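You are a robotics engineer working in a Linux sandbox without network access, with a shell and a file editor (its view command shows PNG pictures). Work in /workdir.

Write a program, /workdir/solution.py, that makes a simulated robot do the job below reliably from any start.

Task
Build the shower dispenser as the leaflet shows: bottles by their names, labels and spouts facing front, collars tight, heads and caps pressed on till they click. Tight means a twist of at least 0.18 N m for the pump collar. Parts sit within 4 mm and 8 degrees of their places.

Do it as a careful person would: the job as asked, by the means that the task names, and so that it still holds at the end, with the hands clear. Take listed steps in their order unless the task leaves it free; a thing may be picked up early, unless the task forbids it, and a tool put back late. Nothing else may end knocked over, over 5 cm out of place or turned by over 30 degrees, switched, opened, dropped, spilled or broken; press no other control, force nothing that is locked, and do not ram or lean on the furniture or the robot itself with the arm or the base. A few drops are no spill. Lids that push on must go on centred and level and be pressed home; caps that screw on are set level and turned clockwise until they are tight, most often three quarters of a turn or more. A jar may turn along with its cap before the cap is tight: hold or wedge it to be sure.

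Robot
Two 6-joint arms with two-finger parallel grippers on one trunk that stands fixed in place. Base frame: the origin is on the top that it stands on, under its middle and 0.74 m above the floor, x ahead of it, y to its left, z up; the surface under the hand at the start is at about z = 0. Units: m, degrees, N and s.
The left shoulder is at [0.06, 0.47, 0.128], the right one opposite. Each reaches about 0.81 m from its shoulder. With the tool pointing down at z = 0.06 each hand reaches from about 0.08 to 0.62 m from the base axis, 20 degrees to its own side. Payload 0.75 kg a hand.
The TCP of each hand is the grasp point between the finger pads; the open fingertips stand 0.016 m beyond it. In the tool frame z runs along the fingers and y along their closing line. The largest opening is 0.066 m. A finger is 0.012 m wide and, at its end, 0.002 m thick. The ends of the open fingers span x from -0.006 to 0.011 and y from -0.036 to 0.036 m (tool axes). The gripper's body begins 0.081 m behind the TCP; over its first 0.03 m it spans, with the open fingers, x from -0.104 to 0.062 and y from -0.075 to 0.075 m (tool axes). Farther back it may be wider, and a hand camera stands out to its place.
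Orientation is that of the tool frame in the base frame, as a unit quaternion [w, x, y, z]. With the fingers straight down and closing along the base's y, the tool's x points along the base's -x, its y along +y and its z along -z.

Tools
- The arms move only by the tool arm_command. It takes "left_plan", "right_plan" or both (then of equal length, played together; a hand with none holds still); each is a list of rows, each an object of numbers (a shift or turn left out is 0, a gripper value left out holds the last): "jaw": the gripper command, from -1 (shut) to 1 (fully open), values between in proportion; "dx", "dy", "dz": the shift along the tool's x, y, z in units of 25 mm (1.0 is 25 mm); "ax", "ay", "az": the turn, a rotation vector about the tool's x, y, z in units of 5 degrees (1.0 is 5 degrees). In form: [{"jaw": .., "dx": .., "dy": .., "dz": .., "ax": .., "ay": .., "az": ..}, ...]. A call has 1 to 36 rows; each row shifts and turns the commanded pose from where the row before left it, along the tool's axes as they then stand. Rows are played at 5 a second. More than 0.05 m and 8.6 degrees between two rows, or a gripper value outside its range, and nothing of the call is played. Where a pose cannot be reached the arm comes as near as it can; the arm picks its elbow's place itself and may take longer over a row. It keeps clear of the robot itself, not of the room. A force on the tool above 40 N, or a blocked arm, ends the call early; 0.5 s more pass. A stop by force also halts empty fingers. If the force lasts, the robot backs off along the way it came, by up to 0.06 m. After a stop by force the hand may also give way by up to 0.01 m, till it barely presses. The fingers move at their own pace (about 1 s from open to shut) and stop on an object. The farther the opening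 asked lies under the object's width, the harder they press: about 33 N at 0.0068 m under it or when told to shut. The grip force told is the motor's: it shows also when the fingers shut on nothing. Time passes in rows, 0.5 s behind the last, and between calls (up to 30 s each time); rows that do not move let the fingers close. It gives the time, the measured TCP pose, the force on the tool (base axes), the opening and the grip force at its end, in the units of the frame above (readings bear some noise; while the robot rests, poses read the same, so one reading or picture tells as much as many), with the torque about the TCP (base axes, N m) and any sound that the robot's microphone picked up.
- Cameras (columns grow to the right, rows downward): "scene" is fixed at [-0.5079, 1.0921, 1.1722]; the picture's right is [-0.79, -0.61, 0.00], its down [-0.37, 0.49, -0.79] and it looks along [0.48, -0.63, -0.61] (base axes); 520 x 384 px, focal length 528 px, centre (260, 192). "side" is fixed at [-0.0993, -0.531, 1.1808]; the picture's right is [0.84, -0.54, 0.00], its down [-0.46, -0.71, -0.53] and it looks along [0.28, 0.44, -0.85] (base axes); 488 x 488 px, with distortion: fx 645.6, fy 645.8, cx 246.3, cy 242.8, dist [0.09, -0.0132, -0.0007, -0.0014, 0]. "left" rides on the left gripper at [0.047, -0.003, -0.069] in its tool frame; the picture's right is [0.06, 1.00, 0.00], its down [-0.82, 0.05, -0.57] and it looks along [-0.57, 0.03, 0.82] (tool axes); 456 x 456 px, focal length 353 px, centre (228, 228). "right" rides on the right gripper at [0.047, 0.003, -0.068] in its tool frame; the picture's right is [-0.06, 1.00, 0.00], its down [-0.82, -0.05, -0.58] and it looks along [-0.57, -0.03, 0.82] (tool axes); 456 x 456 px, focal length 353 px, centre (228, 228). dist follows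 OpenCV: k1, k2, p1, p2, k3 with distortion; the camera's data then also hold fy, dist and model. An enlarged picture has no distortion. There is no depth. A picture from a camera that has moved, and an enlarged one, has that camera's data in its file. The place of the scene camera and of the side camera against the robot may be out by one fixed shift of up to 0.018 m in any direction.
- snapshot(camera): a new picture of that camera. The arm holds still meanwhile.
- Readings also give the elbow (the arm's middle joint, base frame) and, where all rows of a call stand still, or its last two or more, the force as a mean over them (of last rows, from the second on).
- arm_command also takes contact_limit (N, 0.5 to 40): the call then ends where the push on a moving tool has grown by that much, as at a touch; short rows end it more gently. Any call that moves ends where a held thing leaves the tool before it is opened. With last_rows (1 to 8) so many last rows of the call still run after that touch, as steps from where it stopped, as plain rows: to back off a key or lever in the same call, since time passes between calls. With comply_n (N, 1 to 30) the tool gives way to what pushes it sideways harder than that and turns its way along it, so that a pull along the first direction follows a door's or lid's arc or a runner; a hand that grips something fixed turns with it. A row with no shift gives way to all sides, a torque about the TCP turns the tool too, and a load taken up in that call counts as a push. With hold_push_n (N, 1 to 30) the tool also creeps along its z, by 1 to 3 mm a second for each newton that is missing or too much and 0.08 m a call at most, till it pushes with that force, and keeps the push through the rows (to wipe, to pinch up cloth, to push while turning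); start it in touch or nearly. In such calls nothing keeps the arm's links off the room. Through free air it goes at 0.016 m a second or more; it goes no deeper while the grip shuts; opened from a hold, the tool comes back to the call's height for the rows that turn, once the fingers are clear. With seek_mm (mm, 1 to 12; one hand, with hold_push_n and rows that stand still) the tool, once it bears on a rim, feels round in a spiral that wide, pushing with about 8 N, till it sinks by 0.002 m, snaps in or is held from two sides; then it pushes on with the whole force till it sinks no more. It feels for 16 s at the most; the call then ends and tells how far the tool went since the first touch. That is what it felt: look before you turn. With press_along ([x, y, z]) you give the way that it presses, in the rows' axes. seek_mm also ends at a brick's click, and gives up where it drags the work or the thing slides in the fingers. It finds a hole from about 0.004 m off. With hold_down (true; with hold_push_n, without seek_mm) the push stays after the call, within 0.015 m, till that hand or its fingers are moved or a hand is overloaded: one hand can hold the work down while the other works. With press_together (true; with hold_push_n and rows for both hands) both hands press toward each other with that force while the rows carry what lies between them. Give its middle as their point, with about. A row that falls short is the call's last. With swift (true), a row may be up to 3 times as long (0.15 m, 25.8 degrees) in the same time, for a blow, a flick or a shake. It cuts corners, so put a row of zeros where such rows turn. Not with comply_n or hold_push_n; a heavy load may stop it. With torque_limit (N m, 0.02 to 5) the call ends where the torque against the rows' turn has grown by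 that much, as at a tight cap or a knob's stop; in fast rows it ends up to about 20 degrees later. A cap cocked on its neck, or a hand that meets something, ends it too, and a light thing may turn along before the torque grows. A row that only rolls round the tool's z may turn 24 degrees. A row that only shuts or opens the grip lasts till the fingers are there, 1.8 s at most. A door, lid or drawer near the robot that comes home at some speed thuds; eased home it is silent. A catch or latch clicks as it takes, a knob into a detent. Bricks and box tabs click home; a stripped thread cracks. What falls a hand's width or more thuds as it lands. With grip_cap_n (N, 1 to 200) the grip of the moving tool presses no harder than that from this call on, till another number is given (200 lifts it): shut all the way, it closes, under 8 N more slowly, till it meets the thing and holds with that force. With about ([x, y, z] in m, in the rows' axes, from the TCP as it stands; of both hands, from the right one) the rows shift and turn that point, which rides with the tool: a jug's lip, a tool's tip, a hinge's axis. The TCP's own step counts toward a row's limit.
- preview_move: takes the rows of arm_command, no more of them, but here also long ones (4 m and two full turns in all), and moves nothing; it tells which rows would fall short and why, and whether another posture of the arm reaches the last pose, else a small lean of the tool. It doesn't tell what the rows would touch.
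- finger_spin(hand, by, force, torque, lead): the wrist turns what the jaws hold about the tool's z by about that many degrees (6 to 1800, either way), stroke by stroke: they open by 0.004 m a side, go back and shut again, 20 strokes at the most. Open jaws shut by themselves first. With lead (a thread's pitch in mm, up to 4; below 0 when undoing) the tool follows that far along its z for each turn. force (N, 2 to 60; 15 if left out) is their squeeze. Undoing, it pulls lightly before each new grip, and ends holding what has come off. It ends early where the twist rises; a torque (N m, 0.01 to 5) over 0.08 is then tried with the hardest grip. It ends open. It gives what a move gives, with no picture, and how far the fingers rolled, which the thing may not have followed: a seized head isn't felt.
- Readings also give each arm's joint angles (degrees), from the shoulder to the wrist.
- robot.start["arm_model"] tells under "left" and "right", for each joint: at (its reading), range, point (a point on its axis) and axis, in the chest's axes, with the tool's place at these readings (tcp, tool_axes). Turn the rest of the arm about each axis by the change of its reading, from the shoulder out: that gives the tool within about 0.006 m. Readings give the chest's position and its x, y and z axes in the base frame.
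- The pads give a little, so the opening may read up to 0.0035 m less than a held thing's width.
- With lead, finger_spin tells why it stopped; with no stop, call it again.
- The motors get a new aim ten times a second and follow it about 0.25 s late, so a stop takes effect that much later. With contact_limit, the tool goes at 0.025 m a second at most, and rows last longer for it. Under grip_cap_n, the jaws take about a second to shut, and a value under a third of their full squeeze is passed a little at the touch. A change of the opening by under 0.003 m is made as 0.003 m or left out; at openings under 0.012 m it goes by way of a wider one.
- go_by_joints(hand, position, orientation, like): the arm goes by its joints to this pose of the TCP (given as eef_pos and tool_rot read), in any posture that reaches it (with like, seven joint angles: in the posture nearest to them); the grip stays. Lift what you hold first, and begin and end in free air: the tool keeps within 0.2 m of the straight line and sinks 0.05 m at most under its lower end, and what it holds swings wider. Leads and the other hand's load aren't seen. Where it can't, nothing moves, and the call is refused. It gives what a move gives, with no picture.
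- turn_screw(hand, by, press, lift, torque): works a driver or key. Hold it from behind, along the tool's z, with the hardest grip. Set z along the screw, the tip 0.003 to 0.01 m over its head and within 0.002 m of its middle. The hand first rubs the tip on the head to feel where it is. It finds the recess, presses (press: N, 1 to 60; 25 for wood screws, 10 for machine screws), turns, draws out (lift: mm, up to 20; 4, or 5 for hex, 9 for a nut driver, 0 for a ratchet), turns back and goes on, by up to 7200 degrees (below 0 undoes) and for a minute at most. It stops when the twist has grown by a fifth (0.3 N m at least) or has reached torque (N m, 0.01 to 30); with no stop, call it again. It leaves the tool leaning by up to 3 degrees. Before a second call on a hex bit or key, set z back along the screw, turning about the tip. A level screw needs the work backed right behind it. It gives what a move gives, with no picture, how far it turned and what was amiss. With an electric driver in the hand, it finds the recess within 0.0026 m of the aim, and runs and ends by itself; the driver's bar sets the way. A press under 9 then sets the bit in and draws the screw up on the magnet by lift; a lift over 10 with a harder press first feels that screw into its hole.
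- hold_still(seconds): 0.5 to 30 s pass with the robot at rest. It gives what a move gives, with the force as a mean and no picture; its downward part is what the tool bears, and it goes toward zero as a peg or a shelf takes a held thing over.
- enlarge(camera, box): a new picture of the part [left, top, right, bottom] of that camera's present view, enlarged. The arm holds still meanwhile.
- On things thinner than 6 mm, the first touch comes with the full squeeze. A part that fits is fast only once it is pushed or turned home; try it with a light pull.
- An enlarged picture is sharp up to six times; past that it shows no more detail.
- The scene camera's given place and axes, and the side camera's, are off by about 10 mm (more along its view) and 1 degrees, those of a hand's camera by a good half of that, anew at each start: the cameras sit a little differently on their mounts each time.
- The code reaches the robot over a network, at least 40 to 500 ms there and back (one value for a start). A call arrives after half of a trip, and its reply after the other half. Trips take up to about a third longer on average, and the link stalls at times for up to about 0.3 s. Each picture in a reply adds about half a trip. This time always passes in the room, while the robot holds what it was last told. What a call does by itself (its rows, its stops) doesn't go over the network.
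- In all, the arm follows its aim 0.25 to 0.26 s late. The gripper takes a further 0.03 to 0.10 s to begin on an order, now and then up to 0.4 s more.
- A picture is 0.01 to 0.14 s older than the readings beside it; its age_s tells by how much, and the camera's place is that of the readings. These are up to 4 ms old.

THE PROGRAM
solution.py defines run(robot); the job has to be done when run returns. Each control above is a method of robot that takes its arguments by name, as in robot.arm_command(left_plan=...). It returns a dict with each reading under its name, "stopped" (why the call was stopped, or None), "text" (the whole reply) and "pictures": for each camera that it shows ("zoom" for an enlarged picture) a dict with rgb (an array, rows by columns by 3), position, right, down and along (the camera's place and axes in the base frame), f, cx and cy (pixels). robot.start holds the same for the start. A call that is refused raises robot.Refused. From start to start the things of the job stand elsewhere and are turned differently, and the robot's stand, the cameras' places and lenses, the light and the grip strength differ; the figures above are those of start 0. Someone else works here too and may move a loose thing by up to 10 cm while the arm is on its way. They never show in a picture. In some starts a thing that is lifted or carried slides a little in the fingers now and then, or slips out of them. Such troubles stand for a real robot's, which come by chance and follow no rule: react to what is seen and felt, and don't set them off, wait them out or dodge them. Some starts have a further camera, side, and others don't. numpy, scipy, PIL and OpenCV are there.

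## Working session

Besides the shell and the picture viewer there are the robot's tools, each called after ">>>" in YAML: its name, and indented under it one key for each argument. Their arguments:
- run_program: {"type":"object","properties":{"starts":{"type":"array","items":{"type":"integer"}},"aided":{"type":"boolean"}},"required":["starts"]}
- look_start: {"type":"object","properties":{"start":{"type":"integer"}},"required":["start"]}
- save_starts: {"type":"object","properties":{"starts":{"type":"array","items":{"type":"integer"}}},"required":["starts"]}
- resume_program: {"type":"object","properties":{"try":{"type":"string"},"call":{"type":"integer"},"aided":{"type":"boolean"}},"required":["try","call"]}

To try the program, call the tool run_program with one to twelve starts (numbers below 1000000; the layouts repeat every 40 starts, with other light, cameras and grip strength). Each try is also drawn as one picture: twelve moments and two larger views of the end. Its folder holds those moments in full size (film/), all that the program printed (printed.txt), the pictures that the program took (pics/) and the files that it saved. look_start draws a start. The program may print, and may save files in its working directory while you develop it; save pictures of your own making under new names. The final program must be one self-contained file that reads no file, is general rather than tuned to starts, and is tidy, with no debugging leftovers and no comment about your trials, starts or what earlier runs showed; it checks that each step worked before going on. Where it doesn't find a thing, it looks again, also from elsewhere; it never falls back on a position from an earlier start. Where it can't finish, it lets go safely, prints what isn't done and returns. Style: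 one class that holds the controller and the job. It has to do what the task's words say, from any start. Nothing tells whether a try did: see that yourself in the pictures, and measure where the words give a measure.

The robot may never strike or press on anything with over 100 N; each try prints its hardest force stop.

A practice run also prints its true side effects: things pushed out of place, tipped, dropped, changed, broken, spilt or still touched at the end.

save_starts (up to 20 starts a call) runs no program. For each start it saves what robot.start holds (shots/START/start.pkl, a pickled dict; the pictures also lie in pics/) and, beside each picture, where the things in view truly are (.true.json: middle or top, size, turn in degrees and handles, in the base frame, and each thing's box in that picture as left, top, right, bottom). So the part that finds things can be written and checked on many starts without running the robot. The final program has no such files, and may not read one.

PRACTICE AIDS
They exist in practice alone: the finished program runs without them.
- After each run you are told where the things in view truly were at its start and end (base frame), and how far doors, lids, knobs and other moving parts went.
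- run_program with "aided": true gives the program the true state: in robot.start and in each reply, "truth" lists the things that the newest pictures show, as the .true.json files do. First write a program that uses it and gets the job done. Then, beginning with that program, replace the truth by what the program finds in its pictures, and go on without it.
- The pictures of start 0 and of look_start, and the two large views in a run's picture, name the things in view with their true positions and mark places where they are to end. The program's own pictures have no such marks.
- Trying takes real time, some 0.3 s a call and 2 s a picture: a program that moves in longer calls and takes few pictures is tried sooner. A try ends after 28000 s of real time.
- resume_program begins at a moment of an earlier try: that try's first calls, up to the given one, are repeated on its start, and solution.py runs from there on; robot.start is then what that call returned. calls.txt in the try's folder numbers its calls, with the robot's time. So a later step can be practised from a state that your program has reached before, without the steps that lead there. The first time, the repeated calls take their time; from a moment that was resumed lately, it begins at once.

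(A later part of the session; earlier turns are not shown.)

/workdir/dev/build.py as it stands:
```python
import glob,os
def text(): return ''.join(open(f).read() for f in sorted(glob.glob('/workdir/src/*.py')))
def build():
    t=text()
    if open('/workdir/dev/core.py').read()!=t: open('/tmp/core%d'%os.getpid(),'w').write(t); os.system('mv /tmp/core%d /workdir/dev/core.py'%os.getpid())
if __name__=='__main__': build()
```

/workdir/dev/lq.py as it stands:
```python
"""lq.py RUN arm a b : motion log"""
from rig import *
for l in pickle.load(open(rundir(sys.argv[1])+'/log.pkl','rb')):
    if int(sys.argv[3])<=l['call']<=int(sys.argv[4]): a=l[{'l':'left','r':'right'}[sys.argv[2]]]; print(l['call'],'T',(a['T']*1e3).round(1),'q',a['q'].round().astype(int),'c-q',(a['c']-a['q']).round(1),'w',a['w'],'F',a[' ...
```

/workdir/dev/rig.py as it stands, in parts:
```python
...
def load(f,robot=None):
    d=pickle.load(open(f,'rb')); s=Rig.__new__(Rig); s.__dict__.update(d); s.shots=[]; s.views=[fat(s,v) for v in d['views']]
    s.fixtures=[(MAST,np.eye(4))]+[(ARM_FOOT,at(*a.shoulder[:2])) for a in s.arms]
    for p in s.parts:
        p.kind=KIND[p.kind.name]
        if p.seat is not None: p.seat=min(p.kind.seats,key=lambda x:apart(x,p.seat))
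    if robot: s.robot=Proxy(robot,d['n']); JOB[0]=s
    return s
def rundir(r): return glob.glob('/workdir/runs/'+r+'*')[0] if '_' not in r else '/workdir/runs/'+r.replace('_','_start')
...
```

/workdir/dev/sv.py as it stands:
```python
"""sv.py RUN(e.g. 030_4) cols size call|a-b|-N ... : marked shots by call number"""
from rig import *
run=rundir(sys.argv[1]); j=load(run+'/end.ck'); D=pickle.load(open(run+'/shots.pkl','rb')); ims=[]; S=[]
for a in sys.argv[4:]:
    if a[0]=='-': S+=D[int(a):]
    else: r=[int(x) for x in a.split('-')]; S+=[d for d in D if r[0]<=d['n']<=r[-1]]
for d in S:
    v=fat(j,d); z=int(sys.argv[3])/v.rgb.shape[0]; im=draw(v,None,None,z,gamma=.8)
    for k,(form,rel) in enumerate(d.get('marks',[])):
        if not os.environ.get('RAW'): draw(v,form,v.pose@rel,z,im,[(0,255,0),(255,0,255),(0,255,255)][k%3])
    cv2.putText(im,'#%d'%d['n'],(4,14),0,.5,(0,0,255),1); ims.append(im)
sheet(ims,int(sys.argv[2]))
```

View /workdir/view/a.png

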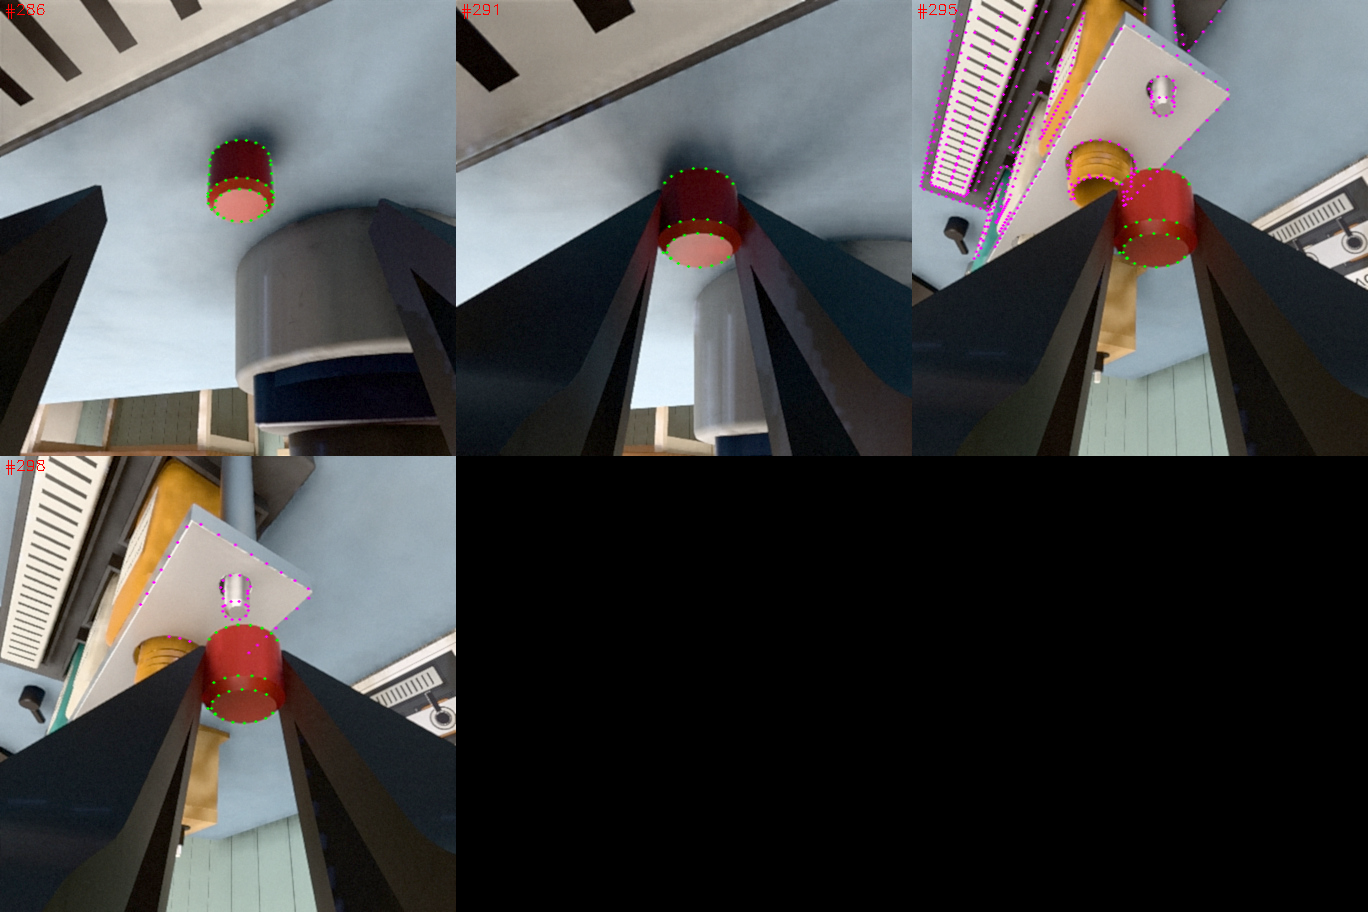

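```bash
cd /workdir/dev && sed -n '/INSTALL lock cap/,$p' ../runs/032_start4/log.txt | head -75 | cut -c1-130; python lq.py 032_4 l 276 288;  python lq.py 032_4 l 482 491
```

```text
#251 INSTALL lock cap 0.11 t450
#253  plan left 105 0 0.01 [-87  13 116   1  50  80] 
#256    take examine [-0.2  0.  -0.3 -0.   0.1 -0. ] q0.85 n53 c0.91
#258    take examine [-0.  -0.   0.4 -0.   0.1 -0. ] q0.88 n53 c0.85
#264    grip [ 0.5  0.3 -0.8 -0.2  0.  -0. ] q0.87 w0.0167 
#268    grip [-1.  -0.2  0.3  0.1 -0.1  0. ] q0.87 w0.0167 
#268    sight_dispenser fit [-0.2 -0.7  0.1 -0.   0.2 -0.2] q0.84 n261 
#271    grip [ 0.1  0.1  0.1 -0.1  0.  -0. ] q0.86 w0.0167 
#271    aim refit [ 0.4  0.5 -0.  -0.   0.  -0. ] q0.75 n26 
#281    lower [ 0.4 -0.  15.2] -> [-0.5 -0.8  0.2 -0.6 -0.3 -0. ] 
#288   STOP stopped in row 5 (left hand): the force on the tool passed its limit at 40 N (the readings are from after the 
#288    press 7 [-0.7 -0.4 -2.4  0.2  0.8 -0.3] [2.2, -2.2, 6.2]
#288  TROUBLE the lock cap did not click
#291    grip [ 0.1 -0.1 -2.8 -0.3 -0.9  0. ] q0.88 w0.0165 
#297    lower [ 0.1 -0.7  8. ] -> [-0.2  0.8  0.6  0.1 -0.1 -0.1] 
#303  plan left 120 0 0.01 [-83   0 134   1  45  69] 
#306    take examine [ 0.5  1.  -0.4 -0.   0.  -0. ] q0.89 n54 c0.93
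#308    take examine [ 0.3 -0.1  0.3 -0.   0.1 -0. ] q0.92 n54 c0.92
#313    grip [-0.   0.2 -0.5 -0.1 -0.3 -0. ] q0.81 w0.0170 
#317    grip [-0.5 -0.   0.2  0.1 -0.1  0. ] q0.82 w0.0170 
#317    sight_dispenser fit [ 0.1 -0.1 -0.3 -0.   0.2  0. ] q0.85 n259 
#320    grip [-0.1 -0.1 -0.  -0.2 -0.1 -0. ] q0.80 w0.0170 
#320    aim refit [ 0.2  0.4 -0.  -0.   0.   0. ] q0.71 n22 
#329    lower [ 0.2 -0.1 14.2] -> [-0.2 -0.8  1.7 -0.3 -0.1 -0.1] 
#340    press 11 [-0.9  0.1 -1.5 -0.2  0.7 -0.4] [-5.6, -0.2, 26.0]
#340  TROUBLE the lock cap did not click
#343    grip [-0.1  0.1 -2.5  0.1  0.1  0. ] q0.86 w0.0167 
#348    lower [-0.5  0.5  7.1] -> [ 0.2 -0.7  0.7 -0.3 -0.1 -0.2] 
#354  plan left 120 0 0.01 [-83   0 134   1  45  69] 
#357    take examine [ 0.5 -0.2 -0.2 -0.   0.1  0. ] q0.85 n54 c0.93
#359    take examine [-0.1 -0.   0.2 -0.   0.1  0. ] q0.85 n54 c0.88
#364    grip [ 0.2  0.1 -0.3 -0.2 -0.2  0. ] q0.82 w0.0170 
#368    grip [-0.5  0.4 -0.3  0.1 -0.1  0. ] q0.75 w0.0170 
#368    sight_dispenser fit [ 0.1  0.3 -0.  -0.1  0.2 -0. ] q0.85 n262 
#371    grip [ 0.  -0.3  0.  -0.1  0.1 -0. ] q0.84 w0.0170 
#371    aim refit [ 0.  -1.5  0.   0.   0.   0. ] q0.89 n19 
#380    lower [ 0.2 -0.2 15.6] -> [-0.1 -0.3 -1.  -0.4 -0.1  0.1] 
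#391    press 11 [ 0.2  0.  -2.4  0.3  0.2  0.1] [2.2, -2.9, 39.0]
#391  TROUBLE the lock cap did not click
#394    grip [ 1.4  0.3 -2.6 -0.1 -0.7  0. ] q0.79 w0.0165 
#399    lower [ 0.  -0.3  6.6] -> [-0.3  1.   0.8 -0.   0.1  0.2] 
#405  plan left 120 0 0.01 [-83   0 134   1  45  69] 
#408    take examine [-0.   2.7 -0.3 -0.   0.1  0. ] q0.83 n54 c0.91
#410    take examine [ 0.1 -0.2 -0.  -0.1  0.1 -0. ] q0.93 n54 c0.93
#416    grip [ 0.3  0.3 -0.5 -0.3 -0.1  0. ] q0.84 w0.0167 
#420    grip [-0.5  0.1  0.   0.2 -0.1  0. ] q0.86 w0.0167 
#420    sight_dispenser fit [ 0.4  0.1 -0.2 -0.   0.2  0.1] q0.84 n261 
#423    grip [-0.3 -0.4  0.5 -0.1  0.  -0. ] q0.85 w0.0167 
#423    aim refit [ 0.  -1.6  0.   0.   0.   0. ] q0.90 n20 
#435    lower [-0.8  0.1 14.5] -> [-0.5  0.2 -0.1 -0.3 -0.3  0.1] 
#446    press 11 [ 0.   0.1 -2.4  0.6  0.5  0. ] [-1.2, 1.4, 37.4]
#446  TROUBLE the lock cap did not click
#449    grip [ 1.  -0.1 -2.3  0.3 -0.6  0. ] q0.86 w0.0165 
#454    lower [-0.   0.3  6.8] -> [ 0.4  0.9 -0.1 -0.1 -0.2 -0.2] 
#460  plan left 120 0 0.01 [-83   0 134   1  45  69] 
#463    take examine [ 1.2 -0.6 -0.2 -0.   0.1 -0. ] q0.93 n53 c0.90
#465    take examine [-0.2  0.3  0.  -0.1  0.1  0. ] q0.92 n54 c0.91
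#470    grip [ 0.2  0.3 -0.6 -0.3 -0.1  0. ] q0.85 w0.0167 
#474    grip [-1.5 -0.1 -0.8  0.1  0.3 -0. ] q0.83 w0.0165 
#474    sight_dispenser fit [-0.3 -0.1 -0.1 -0.1  0.2 -0.1] q0.84 n261 
#477    grip [ 0.3  0.  -0.1  0.2 -0.1 -0. ] q0.83 w0.0165 
#477    aim refit [ 0.   0.2 -0.  -0.  -0.   0. ] q0.77 n23 
#486    lower [ 0.2 -0.3 15.1] -> [-0.5 -0.9  1.6 -0.2  0.  -0.3] 
#491   HEARD snap arm_command
#491    press 5 [-1.  -0.3  0.3 -0.4  0.4 -0.3] [-3.3, -2.0, 14.3]
#496    sight_dispenser fit [-0.  -0.6  0.4  0.   0.2  0.2] q0.83 n593 
#496    sits refit [-0.5  0.1 -0.4 -0.2 -0.5  0. ] q0.80 n44 
#496 INSTALL lock cap -0.11 t841
#498  plan right 345 0 0.01 [ 80  20 104  -2  56   8] 
#502    take examine [ 0.6  0.1  0.   0.  -0.   0. ] q0.86 n54 c0.98
#504    take examine [-0.1  0.   0.3  0.  -0.  -0. ] q0.85 n53 c0.98
#509    grip [-0.   0.1  0.   0.  -0.1  0. ] q0.89 w0.0173 
#513    grip [0.1 0.7 0.3 0.  0.  0. ] q0.84 w0.0173 
#513    sight_dispenser fit [ 0.9  0.1 -0.   0.2  0.1  0.2] q0.70 n293 
#516    grip [-0.3 -0.3 -0.2 -0.1  0.2  0. ] q0.83 w0.0173 
276 T [248.8 211.4 146.5] q [-54  -5 111   0  73   8] c-q [ 0.2  0.7  0.4  0.  -0.3  0.4] w 0.0167 F [-0.3, 2.3, 2.0]
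277 T [248.1 211.4 143.4] q [-54  -5 112   1  72   8] c-q [ 0.3  0.7  0.4 -0.1 -0.4  0.5] w 0.0167 F [-1.9, -0.2, 2.4]
278 T [248.2 211.4 139.5] q [-54  -4 112   1  72   8] c-q [ 0.4  0.6  0.3 -0.1 -0.3  0.6] w 0.0167 F [-2.0, 2.5, -0.3]
279 T [248.5 210.9 139. ] q [-54  -4 112   1  71   8] c-q [ 0.4  0.8  0.6 -0.  -0.5  0.4] w 0.0167 F [0.3, -1.3, 8.2]
280 T [248.5 210.7 138.9] q [-54  -4 112   0  71   8] c-q [ 0.4  1.1  0.8 -0.  -0.8  0.4] w 0.0167 F [-0.5, -1.8, 17.6]
281 T [248.6 210.8 137.8] q [-54  -4 113   0  71   8] c-q [ 0.3  1.4  0.9  0.1 -0.9  0.3] w 0.0165 F [-0.3, 1.0, 12.9]
282 T [248.4 211.3 138. ] q [-54  -4 112   0  71   8] c-q [ 0.3  1.2 -0.   0.1 -0.   0.3] w 0.0165 F [-3.0, 4.5, 2.2]
283 T [248.3 211.3 137.7] q [-54  -4 113   0  71   8] c-q [0.4 1.4 0.5 0.1 0.  0.4] w 0.0165 F [-0.2, -3.6, 12.1]
284 T [248.3 211.4 137.7] q [-54  -4 113   0  71   8] c-q [ 0.4  1.7  0.6  0.3 -0.   0.2] w 0.0165 F [-2.7, 1.1, 10.2]
285 T [248.3 211.4 137.6] q [-54  -4 113   0  71   8] c-q [ 0.5  1.9  0.7  0.3 -0.   0.2] w 0.0165 F [-2.8, -1.3, 13.3]
286 T [248.3 211.4 137.6] q [-54  -4 113   0  71   9] c-q [0.6 2.2 0.7 0.4 0.  0. ] w 0.0165 F [-2.6, -0.4, 15.6]
287 T [248.4 211.4 137.4] q [-54  -4 112   0  71   8] c-q [ 0.6  2.4  0.8  0.5 -0.1  0.2] w 0.0165 F [-3.1, -0.8, 18.7]
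288 T [248.5 211.2 135.2] q [-54  -4 112   0  71   9] c-q [ 0.7  2.2  1.   0.5 -0.2  0.3] w 0.0165 F [2.2, -2.2, 6.2]
482 T [248.3 212.6 146.2] q [-54  -5 112   0  73   8] c-q [ 0.   0.3 -0.2  0.  -0.2 -0.6] w 0.0165 F [-1.2, 0.1, 2.6]
483 T [248.1 212.1 143.6] q [-54  -5 112   0  72   8] c-q [ 0.2  0.4 -0.2 -0.  -0.1  0.1] w 0.0162 F [-0.5, -0.5, 3.1]
484 T [248.4 212.2 140.5] q [-54  -5 112   1  72   7] c-q [ 0.1  0.2 -0.1 -0.1 -0.2  0.3] w 0.0162 F [-0.8, -1.0, 3.0]
485 T [248.1 211.8 138.1] q [-54  -5 113   0  71   8] c-q [ 0.2  0.4 -0.1 -0.  -0.1  0.2] w 0.0162 F [-2.0, 0.6, 4.4]
486 T [248.2 211.4 137.8] q [-54  -5 113   1  71   8] c-q [ 0.2  0.5  0.2 -0.1 -0.6 -0.2] w 0.0162 F [-0.9, -0.4, 13.8]
487 T [248.2 211.4 137.8] q [-54  -5 113   1  71   8] c-q [ 0.4  0.7 -0.1 -0.1  0.2 -0.2] w 0.0162 F [-1.8, 0.3, 11.1]
488 T [248.2 211.6 137.8] q [-54  -4 113   0  71   8] c-q [ 0.4  0.9  0.1  0.1  0.1 -0.2] w 0.0162 F [-0.7, -1.0, 13.7]
489 T [248.2 211.8 137.8] q [-54  -4 113   0  71   8] c-q [ 0.5  1.1  0.3  0.2  0.  -0.2] w 0.0162 F [-3.7, 0.2, 11.6]
490 T [248.2 211.9 137.7] q [-54  -4 113   0  71   8] c-q [ 0.5  1.3  0.3  0.3  0.1 -0.1] w 0.0162 F [-2.4, -1.3, 15.5]
491 T [247.7 212.  136.6] q [-54  -5 113   0  71   8] c-q [ 0.6  1.6  0.2  0.4  0.3 -0.2] w 0.0162 F [-3.3, -2.0, 14.3]
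```

```bash
cd /workdir/dev && cat > t1.py <<'E'
from rig import *
D=pickle.load(open(rundir('032_4')+'/shots.pkl','rb'))
print(D[-1]['truth'][:3])
E
python t1.py | cut -c1-900
```

```text
[{'name': 'lock bar', 'centre': [0.251, 0.099, 0.115], 'size': [0.248, 0.04, 0.008], 'yaw': -90.0, 'tilt': 0, 'foot_top_z': [0.111, 0.119]}, {'name': 'drip grid', 'centre': [0.194, 0.101, 0.029], 'size': [0.19, 0.026, 0.014], 'yaw': -90.0, 'tilt': 0, 'foot_top_z': [0.022, 0.036]}, {'name': 'shampoo dispenser bottle', 'centre': [0.25, 0.172, 0.078], 'size': [0.046, 0.046, 0.112], 'yaw': -90.0, 'tilt': 0, 'foot_top_z': [0.022, 0.134]}]
```

```bash
cd /workdir/dev && sed -n '1,22p' ../runs/032_start5/log.txt | grep -v "survey" | cut -c1-420; grep -A3 "plan" ../runs/032_start5/log.txt | grep -A3 "#26[0-9]" | head -8; grep -B2 -m2 SEARCH ../runs/032_start8/log.txt; python sv.py 032_5 4 400 67-102 265; cp ../view/a.png ../view/b.png; python sv.py 032_8 3 400 334 345 356
```

```text
#63 base (0.302 0.049 0.000 y0 t0) [0.8 0.6 0.8 0.9 0.8 0.7 0.7 1.4 1.4] [0.7 0.4 0.5 0.4 0.7 0.5 0.7 0.3 0.6 0.8]
#65 stock eaflet(0.568 -0.015 0.001 y1 t28) p rack(0.440 -0.145 -0.001 y30 t0) pump(0.465 -0.189 0.010 y30 t0) pump(0.440 -0.145 0.010 y30 t0) pump(0.416 -0.102 0.010 y30 t0) bottle(0.437 0.190 -0.001 y-71 t0) bottle(0.549 0.258 -0.001 y158 t0) bottle(0.410 0.335 0.000 y-89 t0) ck bar(0.210 0.441 0.001 y16 t0) p grid(0.135 0.237 -0.000 y104 t0) collar(0.304 -0.294 0.000 y-0 t0) collar(0.322 -0.231 0.000 y-0 t0) colla
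#65 INSTALL drip grid 0.00 t147
#67  plan left 180 0 0.01 [-71  -5 139   2  48 -82] 
#70    take examine [-0.1 -1.7  0.2 -0.   0.1 -0. ] q0.86 n110 c1.00
#72    take examine [-1.7  5.2 -0.4  0.  -0.3  0.1] q0.76 n110 c0.67
#77    grip [-0.1 -0.3  0.4 -0.3 -0.3  0.1] q0.74 w0.0248 
#81    grip [-8.6  0.6  1.6 -0.1  4.2 -0.1] q0.71 w0.0248 SLID
#83    sight_dispenser fit [ 0.2 -0.4  0.2 -0.1 -0.   0. ] q0.95 n82 
#86    grip [ 0.3  0.  -0.5 -0.4  0.1  0.2] q0.77 w0.0248 
#93    lower [ 0.2 -0.5 10.8] -> [ 0.3 -0.7 -0.3 -0.4 -0.2 -0.3] 
#98    sight_dispenser fit [ 0.1 -0.6  0.3 -0.   0.   0. ] q0.86 n153 
#98    sits refit [ 0.5  0.7  1.8 -1.9  0.4 -0.4] q0.74 n116 
#98 INSTALL shower gel bottle -0.07 t202
#100  plan left 180 20 0.59 [-31  37  67 -12  92 134] 
#103    take examine [-0.8  0.4  0.8  0.1 -0.  -1.4] q0.76 n127 c0.99
#105    take examine [ 0.4  0.   0.8 -0.   0.1  0.4] q0.78 n132 c0.80
#113    grip [-0.3  0.2  0.6 -0.4 -0.1 -0.9] q0.76 w0.0449 
#117    grip [ 0.4 -0.1  4.3  0.5 -2.1  0.7] q0.84 w0.0449 SLID
#119    sight_dispenser fit [ 0.2  0.6  0.  -0.   0.   0.2] q0.82 n83 
#122    grip [ 0.5  0.1  0.3 -0.1  0.7  0.2] q0.80 w0.0449 
#134    lower [ 0.2  0.2 17.4] -> [ 0.4 -1.   0.2 -0.4 -0.1  0.2] 
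#262  plan left 315 0 0.01 [ -77    7  124    2   51 -119] 
#265    take examine [-0.5 -1.6  0.1  0.  -0.  -0. ] q0.81 n53 c0.24
#265  SEARCH lock cap
#271  found (0.130 0.157 -0.000 y-0 t0)
#273  plan left 315 0 0.01 [ -77    7  124    2   51 -119] 
#276    take examine [ 0.2 -1.3 -0.2  0.   0.  -0. ] q0.89 n54 c0.23
#331  plan left 315 0 0.02 [-34  -3 138  -3  48 -80] 
#334    take examine [-2.   1.2 -0.4  0.  -0.   0. ] q0.83 n53 c0.40
#334  SEARCH lock cap
--
#342  plan left 315 0 0.02 [-34  -4 139  -2  47 -80] 
#345    take examine [ 0.1 -1.5 -0.2  0.  -0.   0. ] q0.82 n53 c0.42
#345  SEARCH lock cap
```

View /workdir/view/b.png

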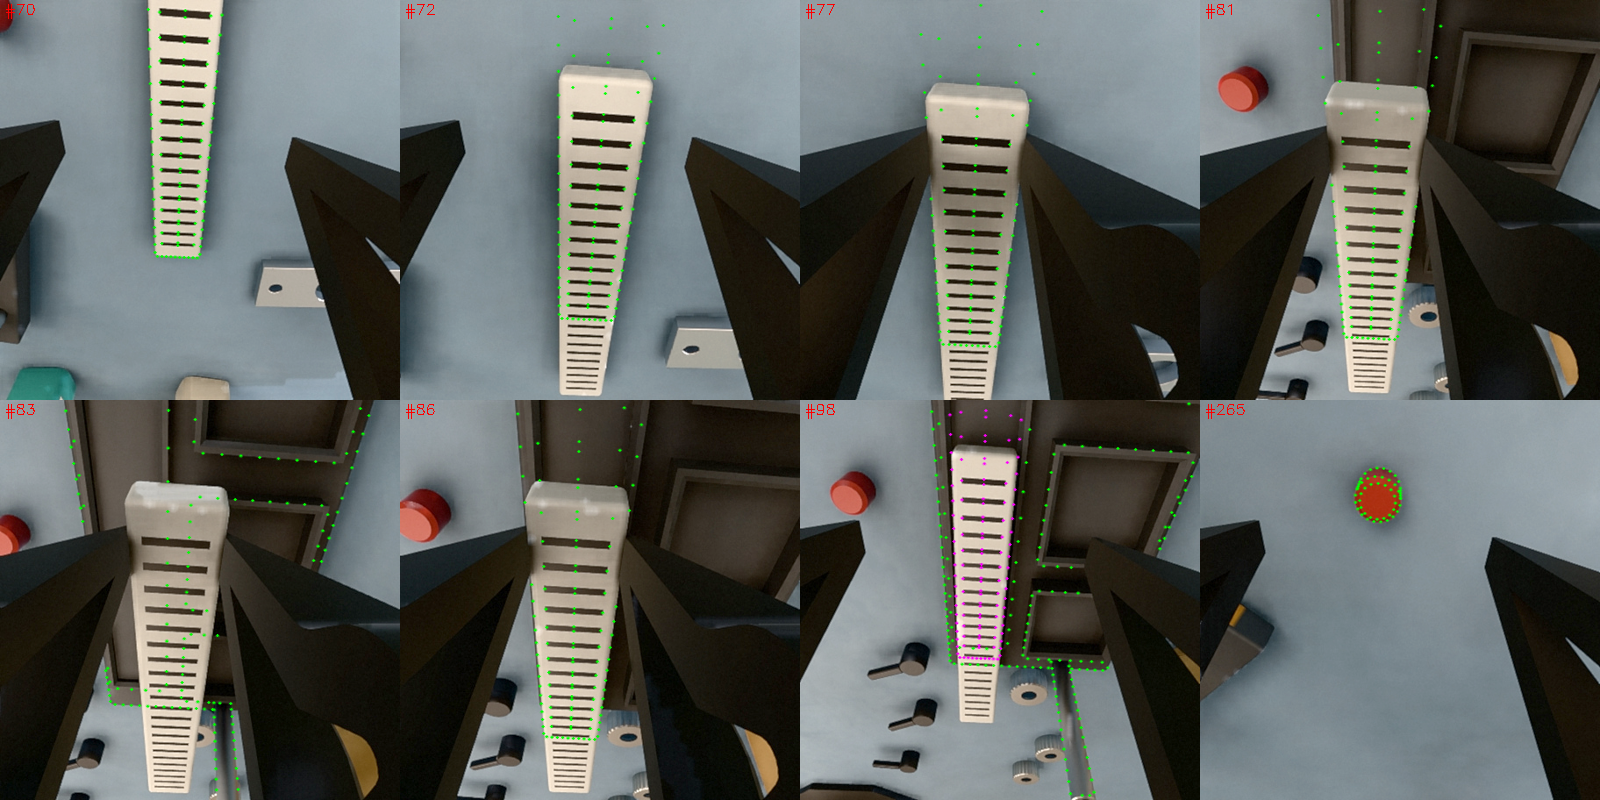

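View /workdir/view/a.png

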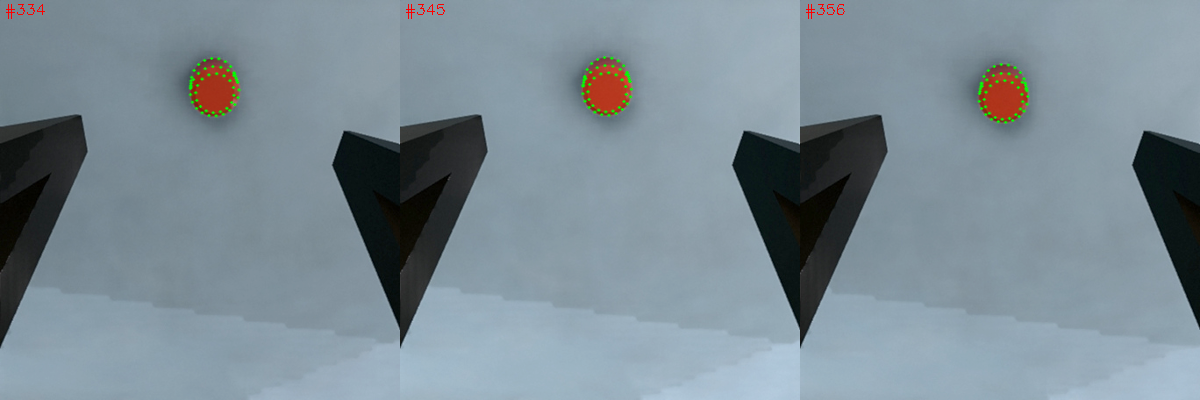

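```bash
cd /workdir/dev && awk -F'[# ]' '$2>=65 && $2<=118' ../runs/032_start0/log.txt | grep -v stock | cut -c1-130; echo; awk -F'[# ]' '$2>=180 && $2<=256' ../runs/032_start2/log.txt | cut -c1-130; echo;  awk -F'[# ]' '$2>=1400' ../runs/032_start0/log.txt | cut -c1-130; python sv.py 032_2 4 400 190-255; cp ../view/a.png ../view/b.png;  python sv.py 032_0 4 400 1455-1490 1535-1570
```

```text
#65 INSTALL drip grid 0.00 t145
#67  plan left 180 0 0.27 [-52 -14 148   0  45  30] 
#70    take examine [ 0.2 -0.9 -0.1  0.1  0.  -0.1] q0.78 n116 c1.00
#72    take examine [ 0.4 -0.2 -0.4 -0.2 -0.   0.1] q0.98 n116 c1.00
#77    grip [-0.2 -0.2  0.3  0.  -0.1  0. ] q0.95 w0.0248 
#81    grip [-0.   0.2 -0.1  0.4  0.   0. ] q0.90 w0.0248 
#83    sight_dispenser fit [ 0.  -0.3 -0.5  0.  -0.   0.1] q0.41 n77 
#83    sight_dispenser refit [ 2.7  0.3 -0.1  0.   0.  -1.3] q0.87 n76 
#86    grip [-0.  -0.2 -0.4  0.1  0.4 -0.6] q0.91 w0.0248 
#95    lower [ 0.3 -0.9 11.9] -> [-0.5 -0.4  5.7 -0.5 -0.  -0.2] BLOCKED
#97    grip [ 0.2 -0.2 -0.  -0.6  0.4  0.3] q0.95 w0.0248 
#103    lower [-0.1 -0.1 11.9] -> [ 0.1 -0.5  5.2 -0.5 -0.4 -0.1] BLOCKED
#105    grip [-0.3  0.2 -0.3 -0.3  0.7 -0. ] q0.96 w0.0248 
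#112    lower [-0.  -0.1  9.8] -> [ 1.2 -0.2  2.7 -0.3 -0.4 -0.5] 
#117    sight_dispenser fit [ 2.7  0.1  0.   0.   0.  -1.2] q0.85 n150 
#117    sits refit [-0.3 -0.2  1.   0.5 -0.   0.4] q0.65 n114 
#117 INSTALL shower gel bottle -0.07 t232

#181    sight_dispenser fit [ 0.1 -0.7  0.2  0.1  0.  -0.3] q0.79 n335 
#181    sits refit [-0.8  1.8  2.7  0.1 -0.  -0.8] q0.57 n150 
#181 INSTALL shampoo bottle 0.07 t340
#183  plan left 180 0 0.01 [-16   7 112  -2  60  72] 
#186    take examine [0.1 0.1 0.3 0.1 0.3 1.8] q0.53 n167 c0.99
#188    take examine [ 0.  -0.5 -0.5  0.1  0.2  0.4] q0.53 n160 c0.99
#194    grip [ 0.5 -0.4 -1.5 -0.2 -0.4 -0.1] q0.69 w0.0448 
#198    grip [-0.1  0.4  4.4  0.3 -0.2 -0. ] q0.65 w0.0448 SLID
#200    sight_dispenser fit [-0.1  0.4  0.1  0.   0.1  0.2] q0.81 n183 
#203    grip [ 0.5 -0.4 -0.3 -0.1  0.1 -1.5] q0.73 w0.0448 
#211    lower [ 0.4  0.4 17.7] -> [ 0.5 -0.1 11.1 -0.3 -0.2  0.4] BLOCKED
#213    grip [-0.1  0.1 -0.1  0.1  0.  -0.5] q0.70 w0.0448 
#219    lower [ 0.1  0.1 18.6] -> [ 0.4 -0.  10.9 -0.1 -0.1  0.5] BLOCKED
#221    grip [ 0.1  0.1 -0.3  0.1  0.2 -0.4] q0.67 w0.0448 
#228    lower [ 0.3  0.4 18.6] -> [-0.2 -0.5 12.1 -0.2  0.1  0.1] BLOCKED
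#230    grip [ 0.  -0.5 -0.1 -0.1  0.2 -0.3] q0.70 w0.0448 
#236    lower [ 0.3  0.4 17. ] -> [ 0.8  0.2 11.9 -0.4 -0.3 -0.1] BLOCKED
#238    grip [0.  0.7 0.1 0.1 0.  0. ] q0.69 w0.0448 
#249    lower [-0.2 -0.4 18.6] -> [ 0.2 -1.1  0.6 -0.2 -0.2  0. ] 
#254    sight_dispenser fit [ 0.2 -0.2  0.6  0.  -0.1  0.1] q0.72 n535 
#254    sits refit [-0.2  1.6  1.8  0.2  0.1 -2.3] q0.56 n152 
#256 INSTALL lock bar 0.00 t467

#1449  plan left 255 30 1.24 [-69  30  94 -36  56 102] 
#1453    take examine [ -3.7  -1.5  -0.8   0.    0.1 -11.5] q0.66 n84 c0.81
#1455    take examine [ 0.2  0.4  0.2  0.   0.1 -0.6] q0.66 n81 c0.77
#1460    grip [-0.   0.1 -0.8  0.3  0.2 -0.7] q0.62 w0.0195 
#1464    grip [ 0.   0.2  0.3  0.4  0.2 -0.1] q0.73 w0.0195 
#1464    sight_dispenser fit [-1.5 -2.   0.1  0.1 -0.  -1.3] q0.58 n177 
#1464    sight_dispenser refit [-1.7 -2.3  0.1 -0.   0.  -1.5] q0.44 n179 
#1467    grip [-0.1 -0.2 -0.1  0.4 -0.  -0.2] q0.74 w0.0195 
#1467    aim refit [ 0.2 -0.2  0.   0.   0.  -0. ] q0.54 n75 
#1476    lower [-0.  -0.4 14.5] -> [ 0.8 -0.4  5.7 -0.6 -0.8  0.1] 
#1483   HEARD snap arm_command
#1483    press 7 [-1.   0.4  0.1  0.4  0.5  0. ] [1.8, 1.5, 17.7]
#1488    sight_dispenser fit [-0.7  0.2 -0.4 -0.   0.  -0.8] q0.57 n215 
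#1488    sight_dispenser refit [-0.7  0.2 -0.8 -0.   0.  -1. ] q0.51 n215 
#1488    sits refit [ 1.1 -0.4 -0.7  0.4  1.2  0.8] q0.61 n83 
#1488 INSTALL pump head 0.00 t1976
#1490  plan right 315 20 0.99 [ 53  -2 140  20  27 -34] 
#1494    take examine [ 0.8  1.2 -1.   0.1  0.   0.7] q0.59 n83 c0.85
#1496    take examine [-0.1 -0.   0.7  0.1  0.   0.2] q0.62 n83 c0.76
#1502    grip [-0.6 -0.2 -0.6 -0.3 -0.9 -1.1] q0.47 w0.0201 
#1506    grip [-0.   0.5  0.8 -0.5  0.  -0.6] q0.57 w0.0201 
#1506    sight_dispenser fit [-0.9 -0.4  0.4 -0.   0.  -0. ] q0.53 n221 
#1506    sight_dispenser refit [-0.8 -0.4  0.4 -0.   0.   0. ] q0.43 n222 
#1509    grip [ 0.3  0.1 -0.3 -0.1  0.2  0.7] q0.56 w0.0201 
#1509    aim refit [-0.1  0.   0.  -0.  -0.   0. ] q0.54 n74 
#1519    lower [ 0.8 -0.6 14.8] -> [ 1.3  1.9  4.6  1.  -0.6  0.2] 
#1527   HEARD snap arm_command
#1527    press 8 [ 0.2 -0.2 -1.3 -0.6  0.2 -0.4] [-1.2, -8.8, 17.3]
#1532    sight_dispenser fit [-0.5  0.2  0.  -0.2 -0.   0.1] q0.74 n239 
#1532    sits refit [ 1.   0.9 -1.5  0.4 -0.6  5.1] q0.49 n84 
#1532 INSTALL pump head -0.07 t2051
#1534  plan right 300 10 0.19 [ 81  -4 140 -12  46  94] 
#1537    take examine [ 1.   0.1 -0.7  0.  -0.  -0.7] q0.60 n85 c0.97
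#1539    take examine [-0.3  0.4  0.2  0.1 -0.1  0.4] q0.65 n83 c0.97
#1544    grip [-0.   0.4 -0.7 -0.5  0.1  0. ] q0.55 w0.0201 
#1548    grip [-0.3  0.   0.1 -0.5 -0.1  0. ] q0.60 w0.0198 
#1548    sight_dispenser fit [ 0.7 -0.2  0.6  0.  -0.2  0.3] q0.59 n333 
#1548    sight_dispenser refit [ 0.6 -0.3  0.5 -0.  -0.2  0.2] q0.46 n334 
#1551    grip [-0.1 -0.1  0.5 -1.2  1.1  0. ] q0.67 w0.0198 
#1551    aim refit [ 0.2 -0.1 -0.   0.   0.   0. ] q0.72 n58 
#1558    lower [-0.5 -0.  14.9] -> [ 0.3  0.6  3.5  0.3 -0.5  0.2] 
#1564   HEARD snap arm_command
#1564    press 6 [ 0.1 -0.3 -1.1 -0.6  0.3 -0.3] [-1.1, -2.1, 14.1]
#1569    sight_dispenser fit [-0.3  0.  -0.2 -0.1 -0.2 -0.1] q0.65 n263 
#1569    sits refit [ 0.2 -0.1 -1.   0.2 -0.3 -0.8] q0.55 n86 
#1570 DONE
#1570 real 2571 cpu 100
```

View /workdir/view/b.png

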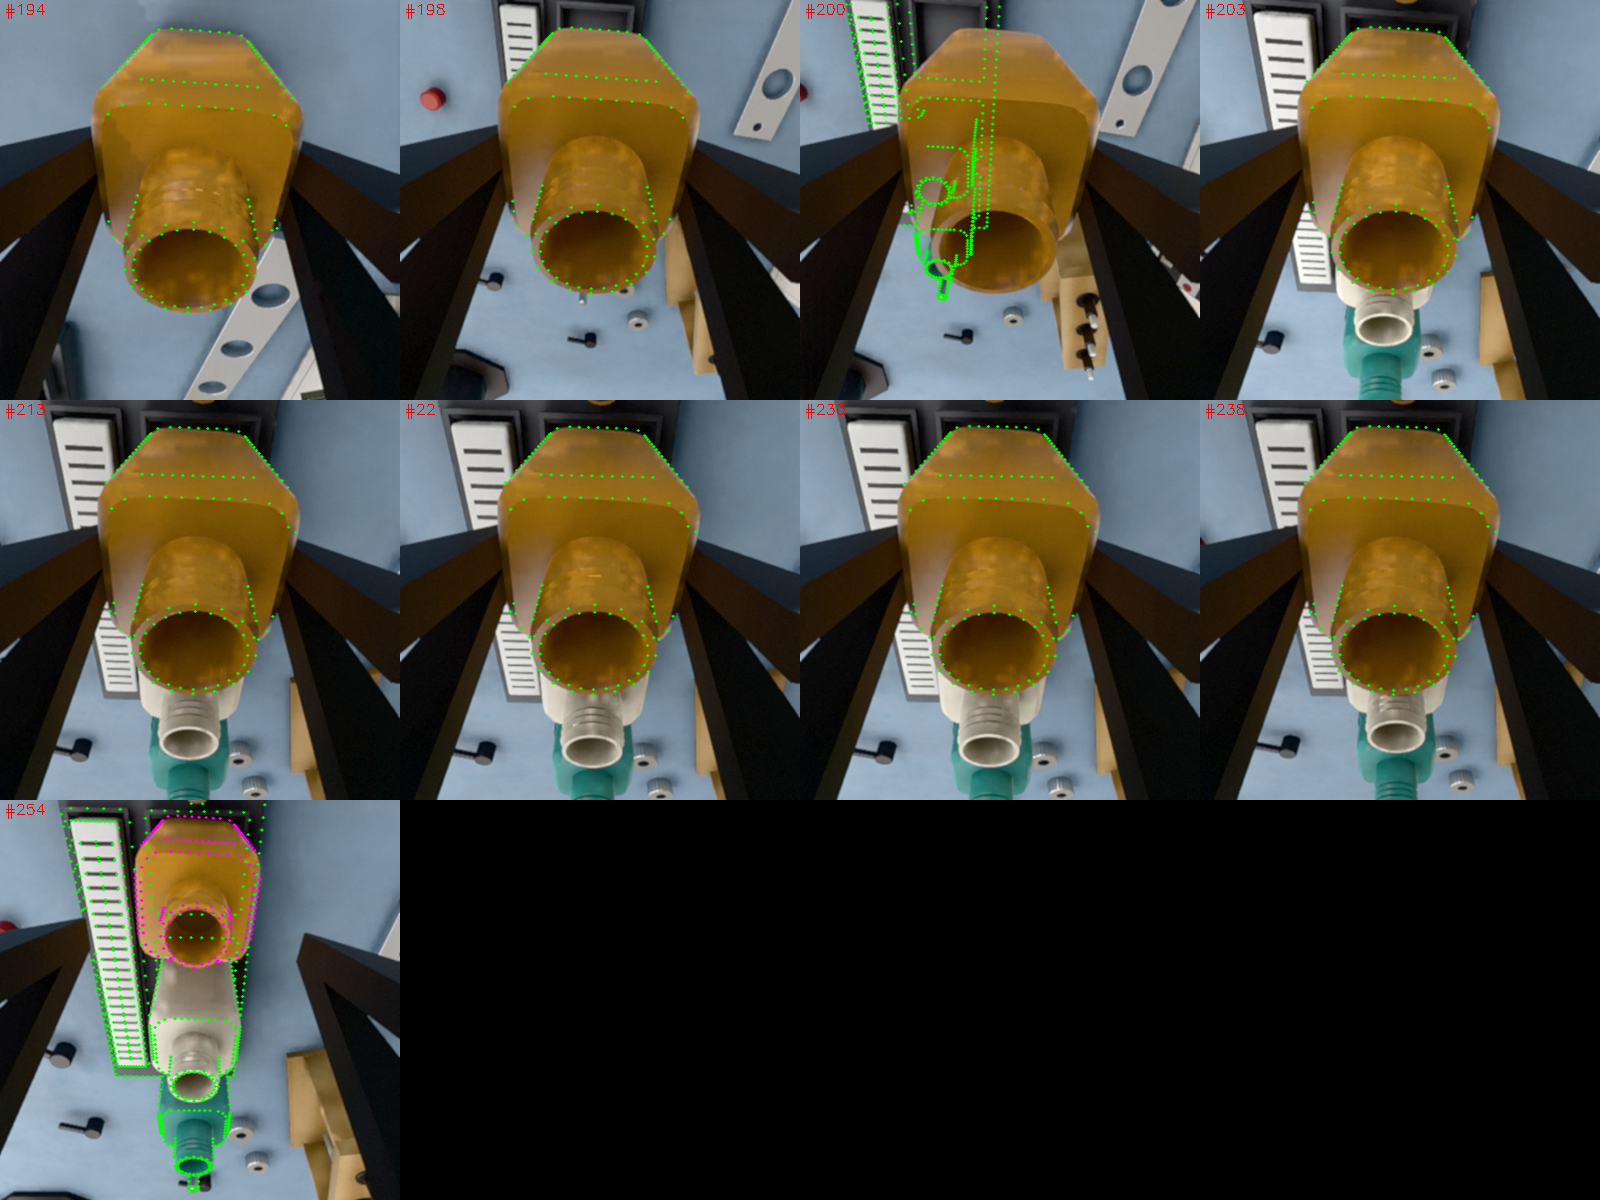

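View /workdir/view/a.png

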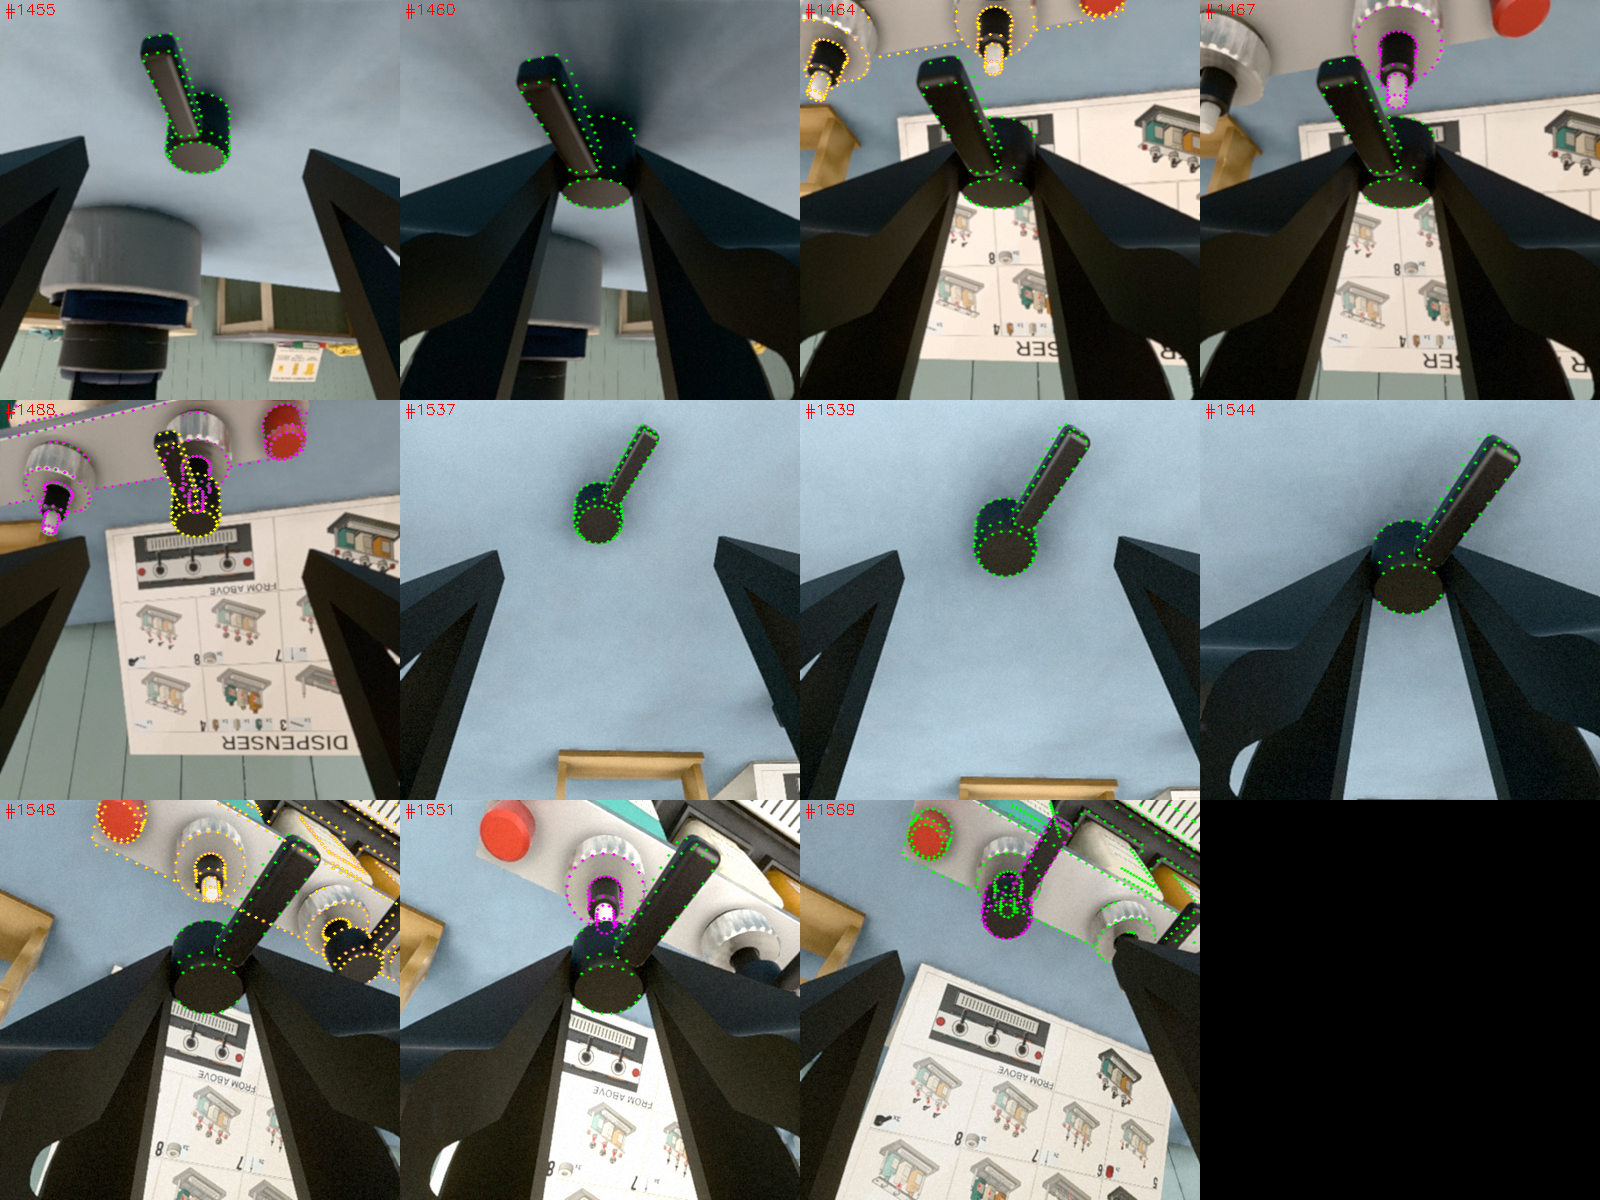

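```bash
cd /workdir/dev && python sv.py 032_0 3 520 1494-1532; python lq.py 032_0 r 1512 1530
```

```text
1512 T [300.7  47.6 186.7] q [67 33 51 -6 81 29] c-q [ 0.2 -1.9 -0.5 -0.4  0.2  0.2] w 0.0201 F [5.2, 11.3, 0.6]
1513 T [301.4  47.1 190.2] q [67 34 50 -6 82 29] c-q [ 0.1 -0.  -0.5 -0.5 -0.2  0.1] w 0.0201 F [-5.0, -11.3, -4.4]
1514 T [302.5  47.2 188.1] q [67 34 51 -7 81 29] c-q [ 0.1 -0.1 -0.  -0.2 -0.4 -0.1] w 0.0201 F [-4.3, -10.6, -3.6]
1515 T [302.   48.1 183.8] q [67 34 51 -6 81 29] c-q [ 0.2 -2.1 -0.1 -0.3 -0.2  0.1] w 0.0201 F [5.7, 14.9, 4.5]
1516 T [301.7  48.4 182. ] q [67 34 52 -6 80 29] c-q [ 0.2 -2.1  0.1 -0.4 -0.3 -0.1] w 0.0201 F [7.0, 15.1, 3.7]
1517 T [302.3  47.9 181. ] q [67 33 53 -6 79 30] c-q [ 0.2 -1.7 -0.3 -0.3  0.1 -0.1] w 0.0201 F [6.7, 15.0, 4.6]
1518 T [302.7  48.9 178.3] q [67 33 54 -7 78 30] c-q [ 0.3  0.2 -0.2  0.   0.3 -0.2] w 0.0201 F [1.9, 3.1, 7.4]
1519 T [303.   49.6 177.8] q [67 33 54 -7 77 30] c-q [ 0.3  0.3 -0.  -0.1  0.4  0.1] w 0.0201 F [2.6, 4.7, 11.0]
1520 T [302.1  48.7 177.7] q [67 34 53 -6 79 30] c-q [ 0.2  0.6 -0.1 -0.   0.1 -0.2] w 0.0201 F [-2.9, -10.4, 1.6]
1521 T [302.8  48.7 177.1] q [67 34 53 -7 79 30] c-q [ 0.3  0.8  0.8  0.2  0.2 -0.1] w 0.0201 F [2.1, 2.5, 12.8]
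1522 T [302.4  48.1 176.7] q [67 33 53 -7 79 30] c-q [ 0.3  1.2  0.9  0.3  0.4 -0.2] w 0.0201 F [6.4, 12.4, 21.3]
1523 T [301.9  47.1 176.3] q [67 33 54 -7 78 30] c-q [ 0.3  2.   0.3  0.4  1.  -0.1] w 0.0201 F [5.7, 9.5, 20.1]
1524 T [301.9  46.  176.5] q [67 33 54 -7 79 30] c-q [ 0.3  2.3  0.7  0.6  0.5 -0.2] w 0.0201 F [-1.4, -6.7, 13.7]
1525 T [301.9  46.2 176.3] q [67 33 54 -7 79 30] c-q [ 0.3  2.9  0.6  0.8  0.6 -0.3] w 0.0201 F [0.5, -0.9, 18.8]
1526 T [301.8  47.2 175.6] q [67 33 53 -7 79 30] c-q [ 0.4  3.4  0.5  0.7  0.9 -0.3] w 0.0201 F [-1.1, -6.4, 17.7]
1527 T [301.9  47.5 172. ] q [67 34 53 -7 79 30] c-q [ 0.4  3.5  0.6  0.7  0.9 -0.3] w 0.0201 F [-1.2, -8.8, 17.3]
1528 T [301.8  48.3 172. ] q [67 34 53 -6 79 30] c-q [ 0.3 -0.2  0.2 -0.3 -0.2 -0.1] w 0.0201 F [-0.9, -4.9, 0.2]
1529 T [301.9  48.2 171.7] q [67 34 53 -6 79 30] c-q [ 0.3 -0.2  0.2 -0.4 -0.3 -0.1] w 0.031 F [-0.5, -3.0, 1.6]
1530 T [288.7  37.  222.3] q [68 32 47 -6 88 29] c-q [ 0.4 -2.1 -0.6 -0.4 -0.2  0.3] w 0.031 F [-0.4, -2.8, -5.6]
```

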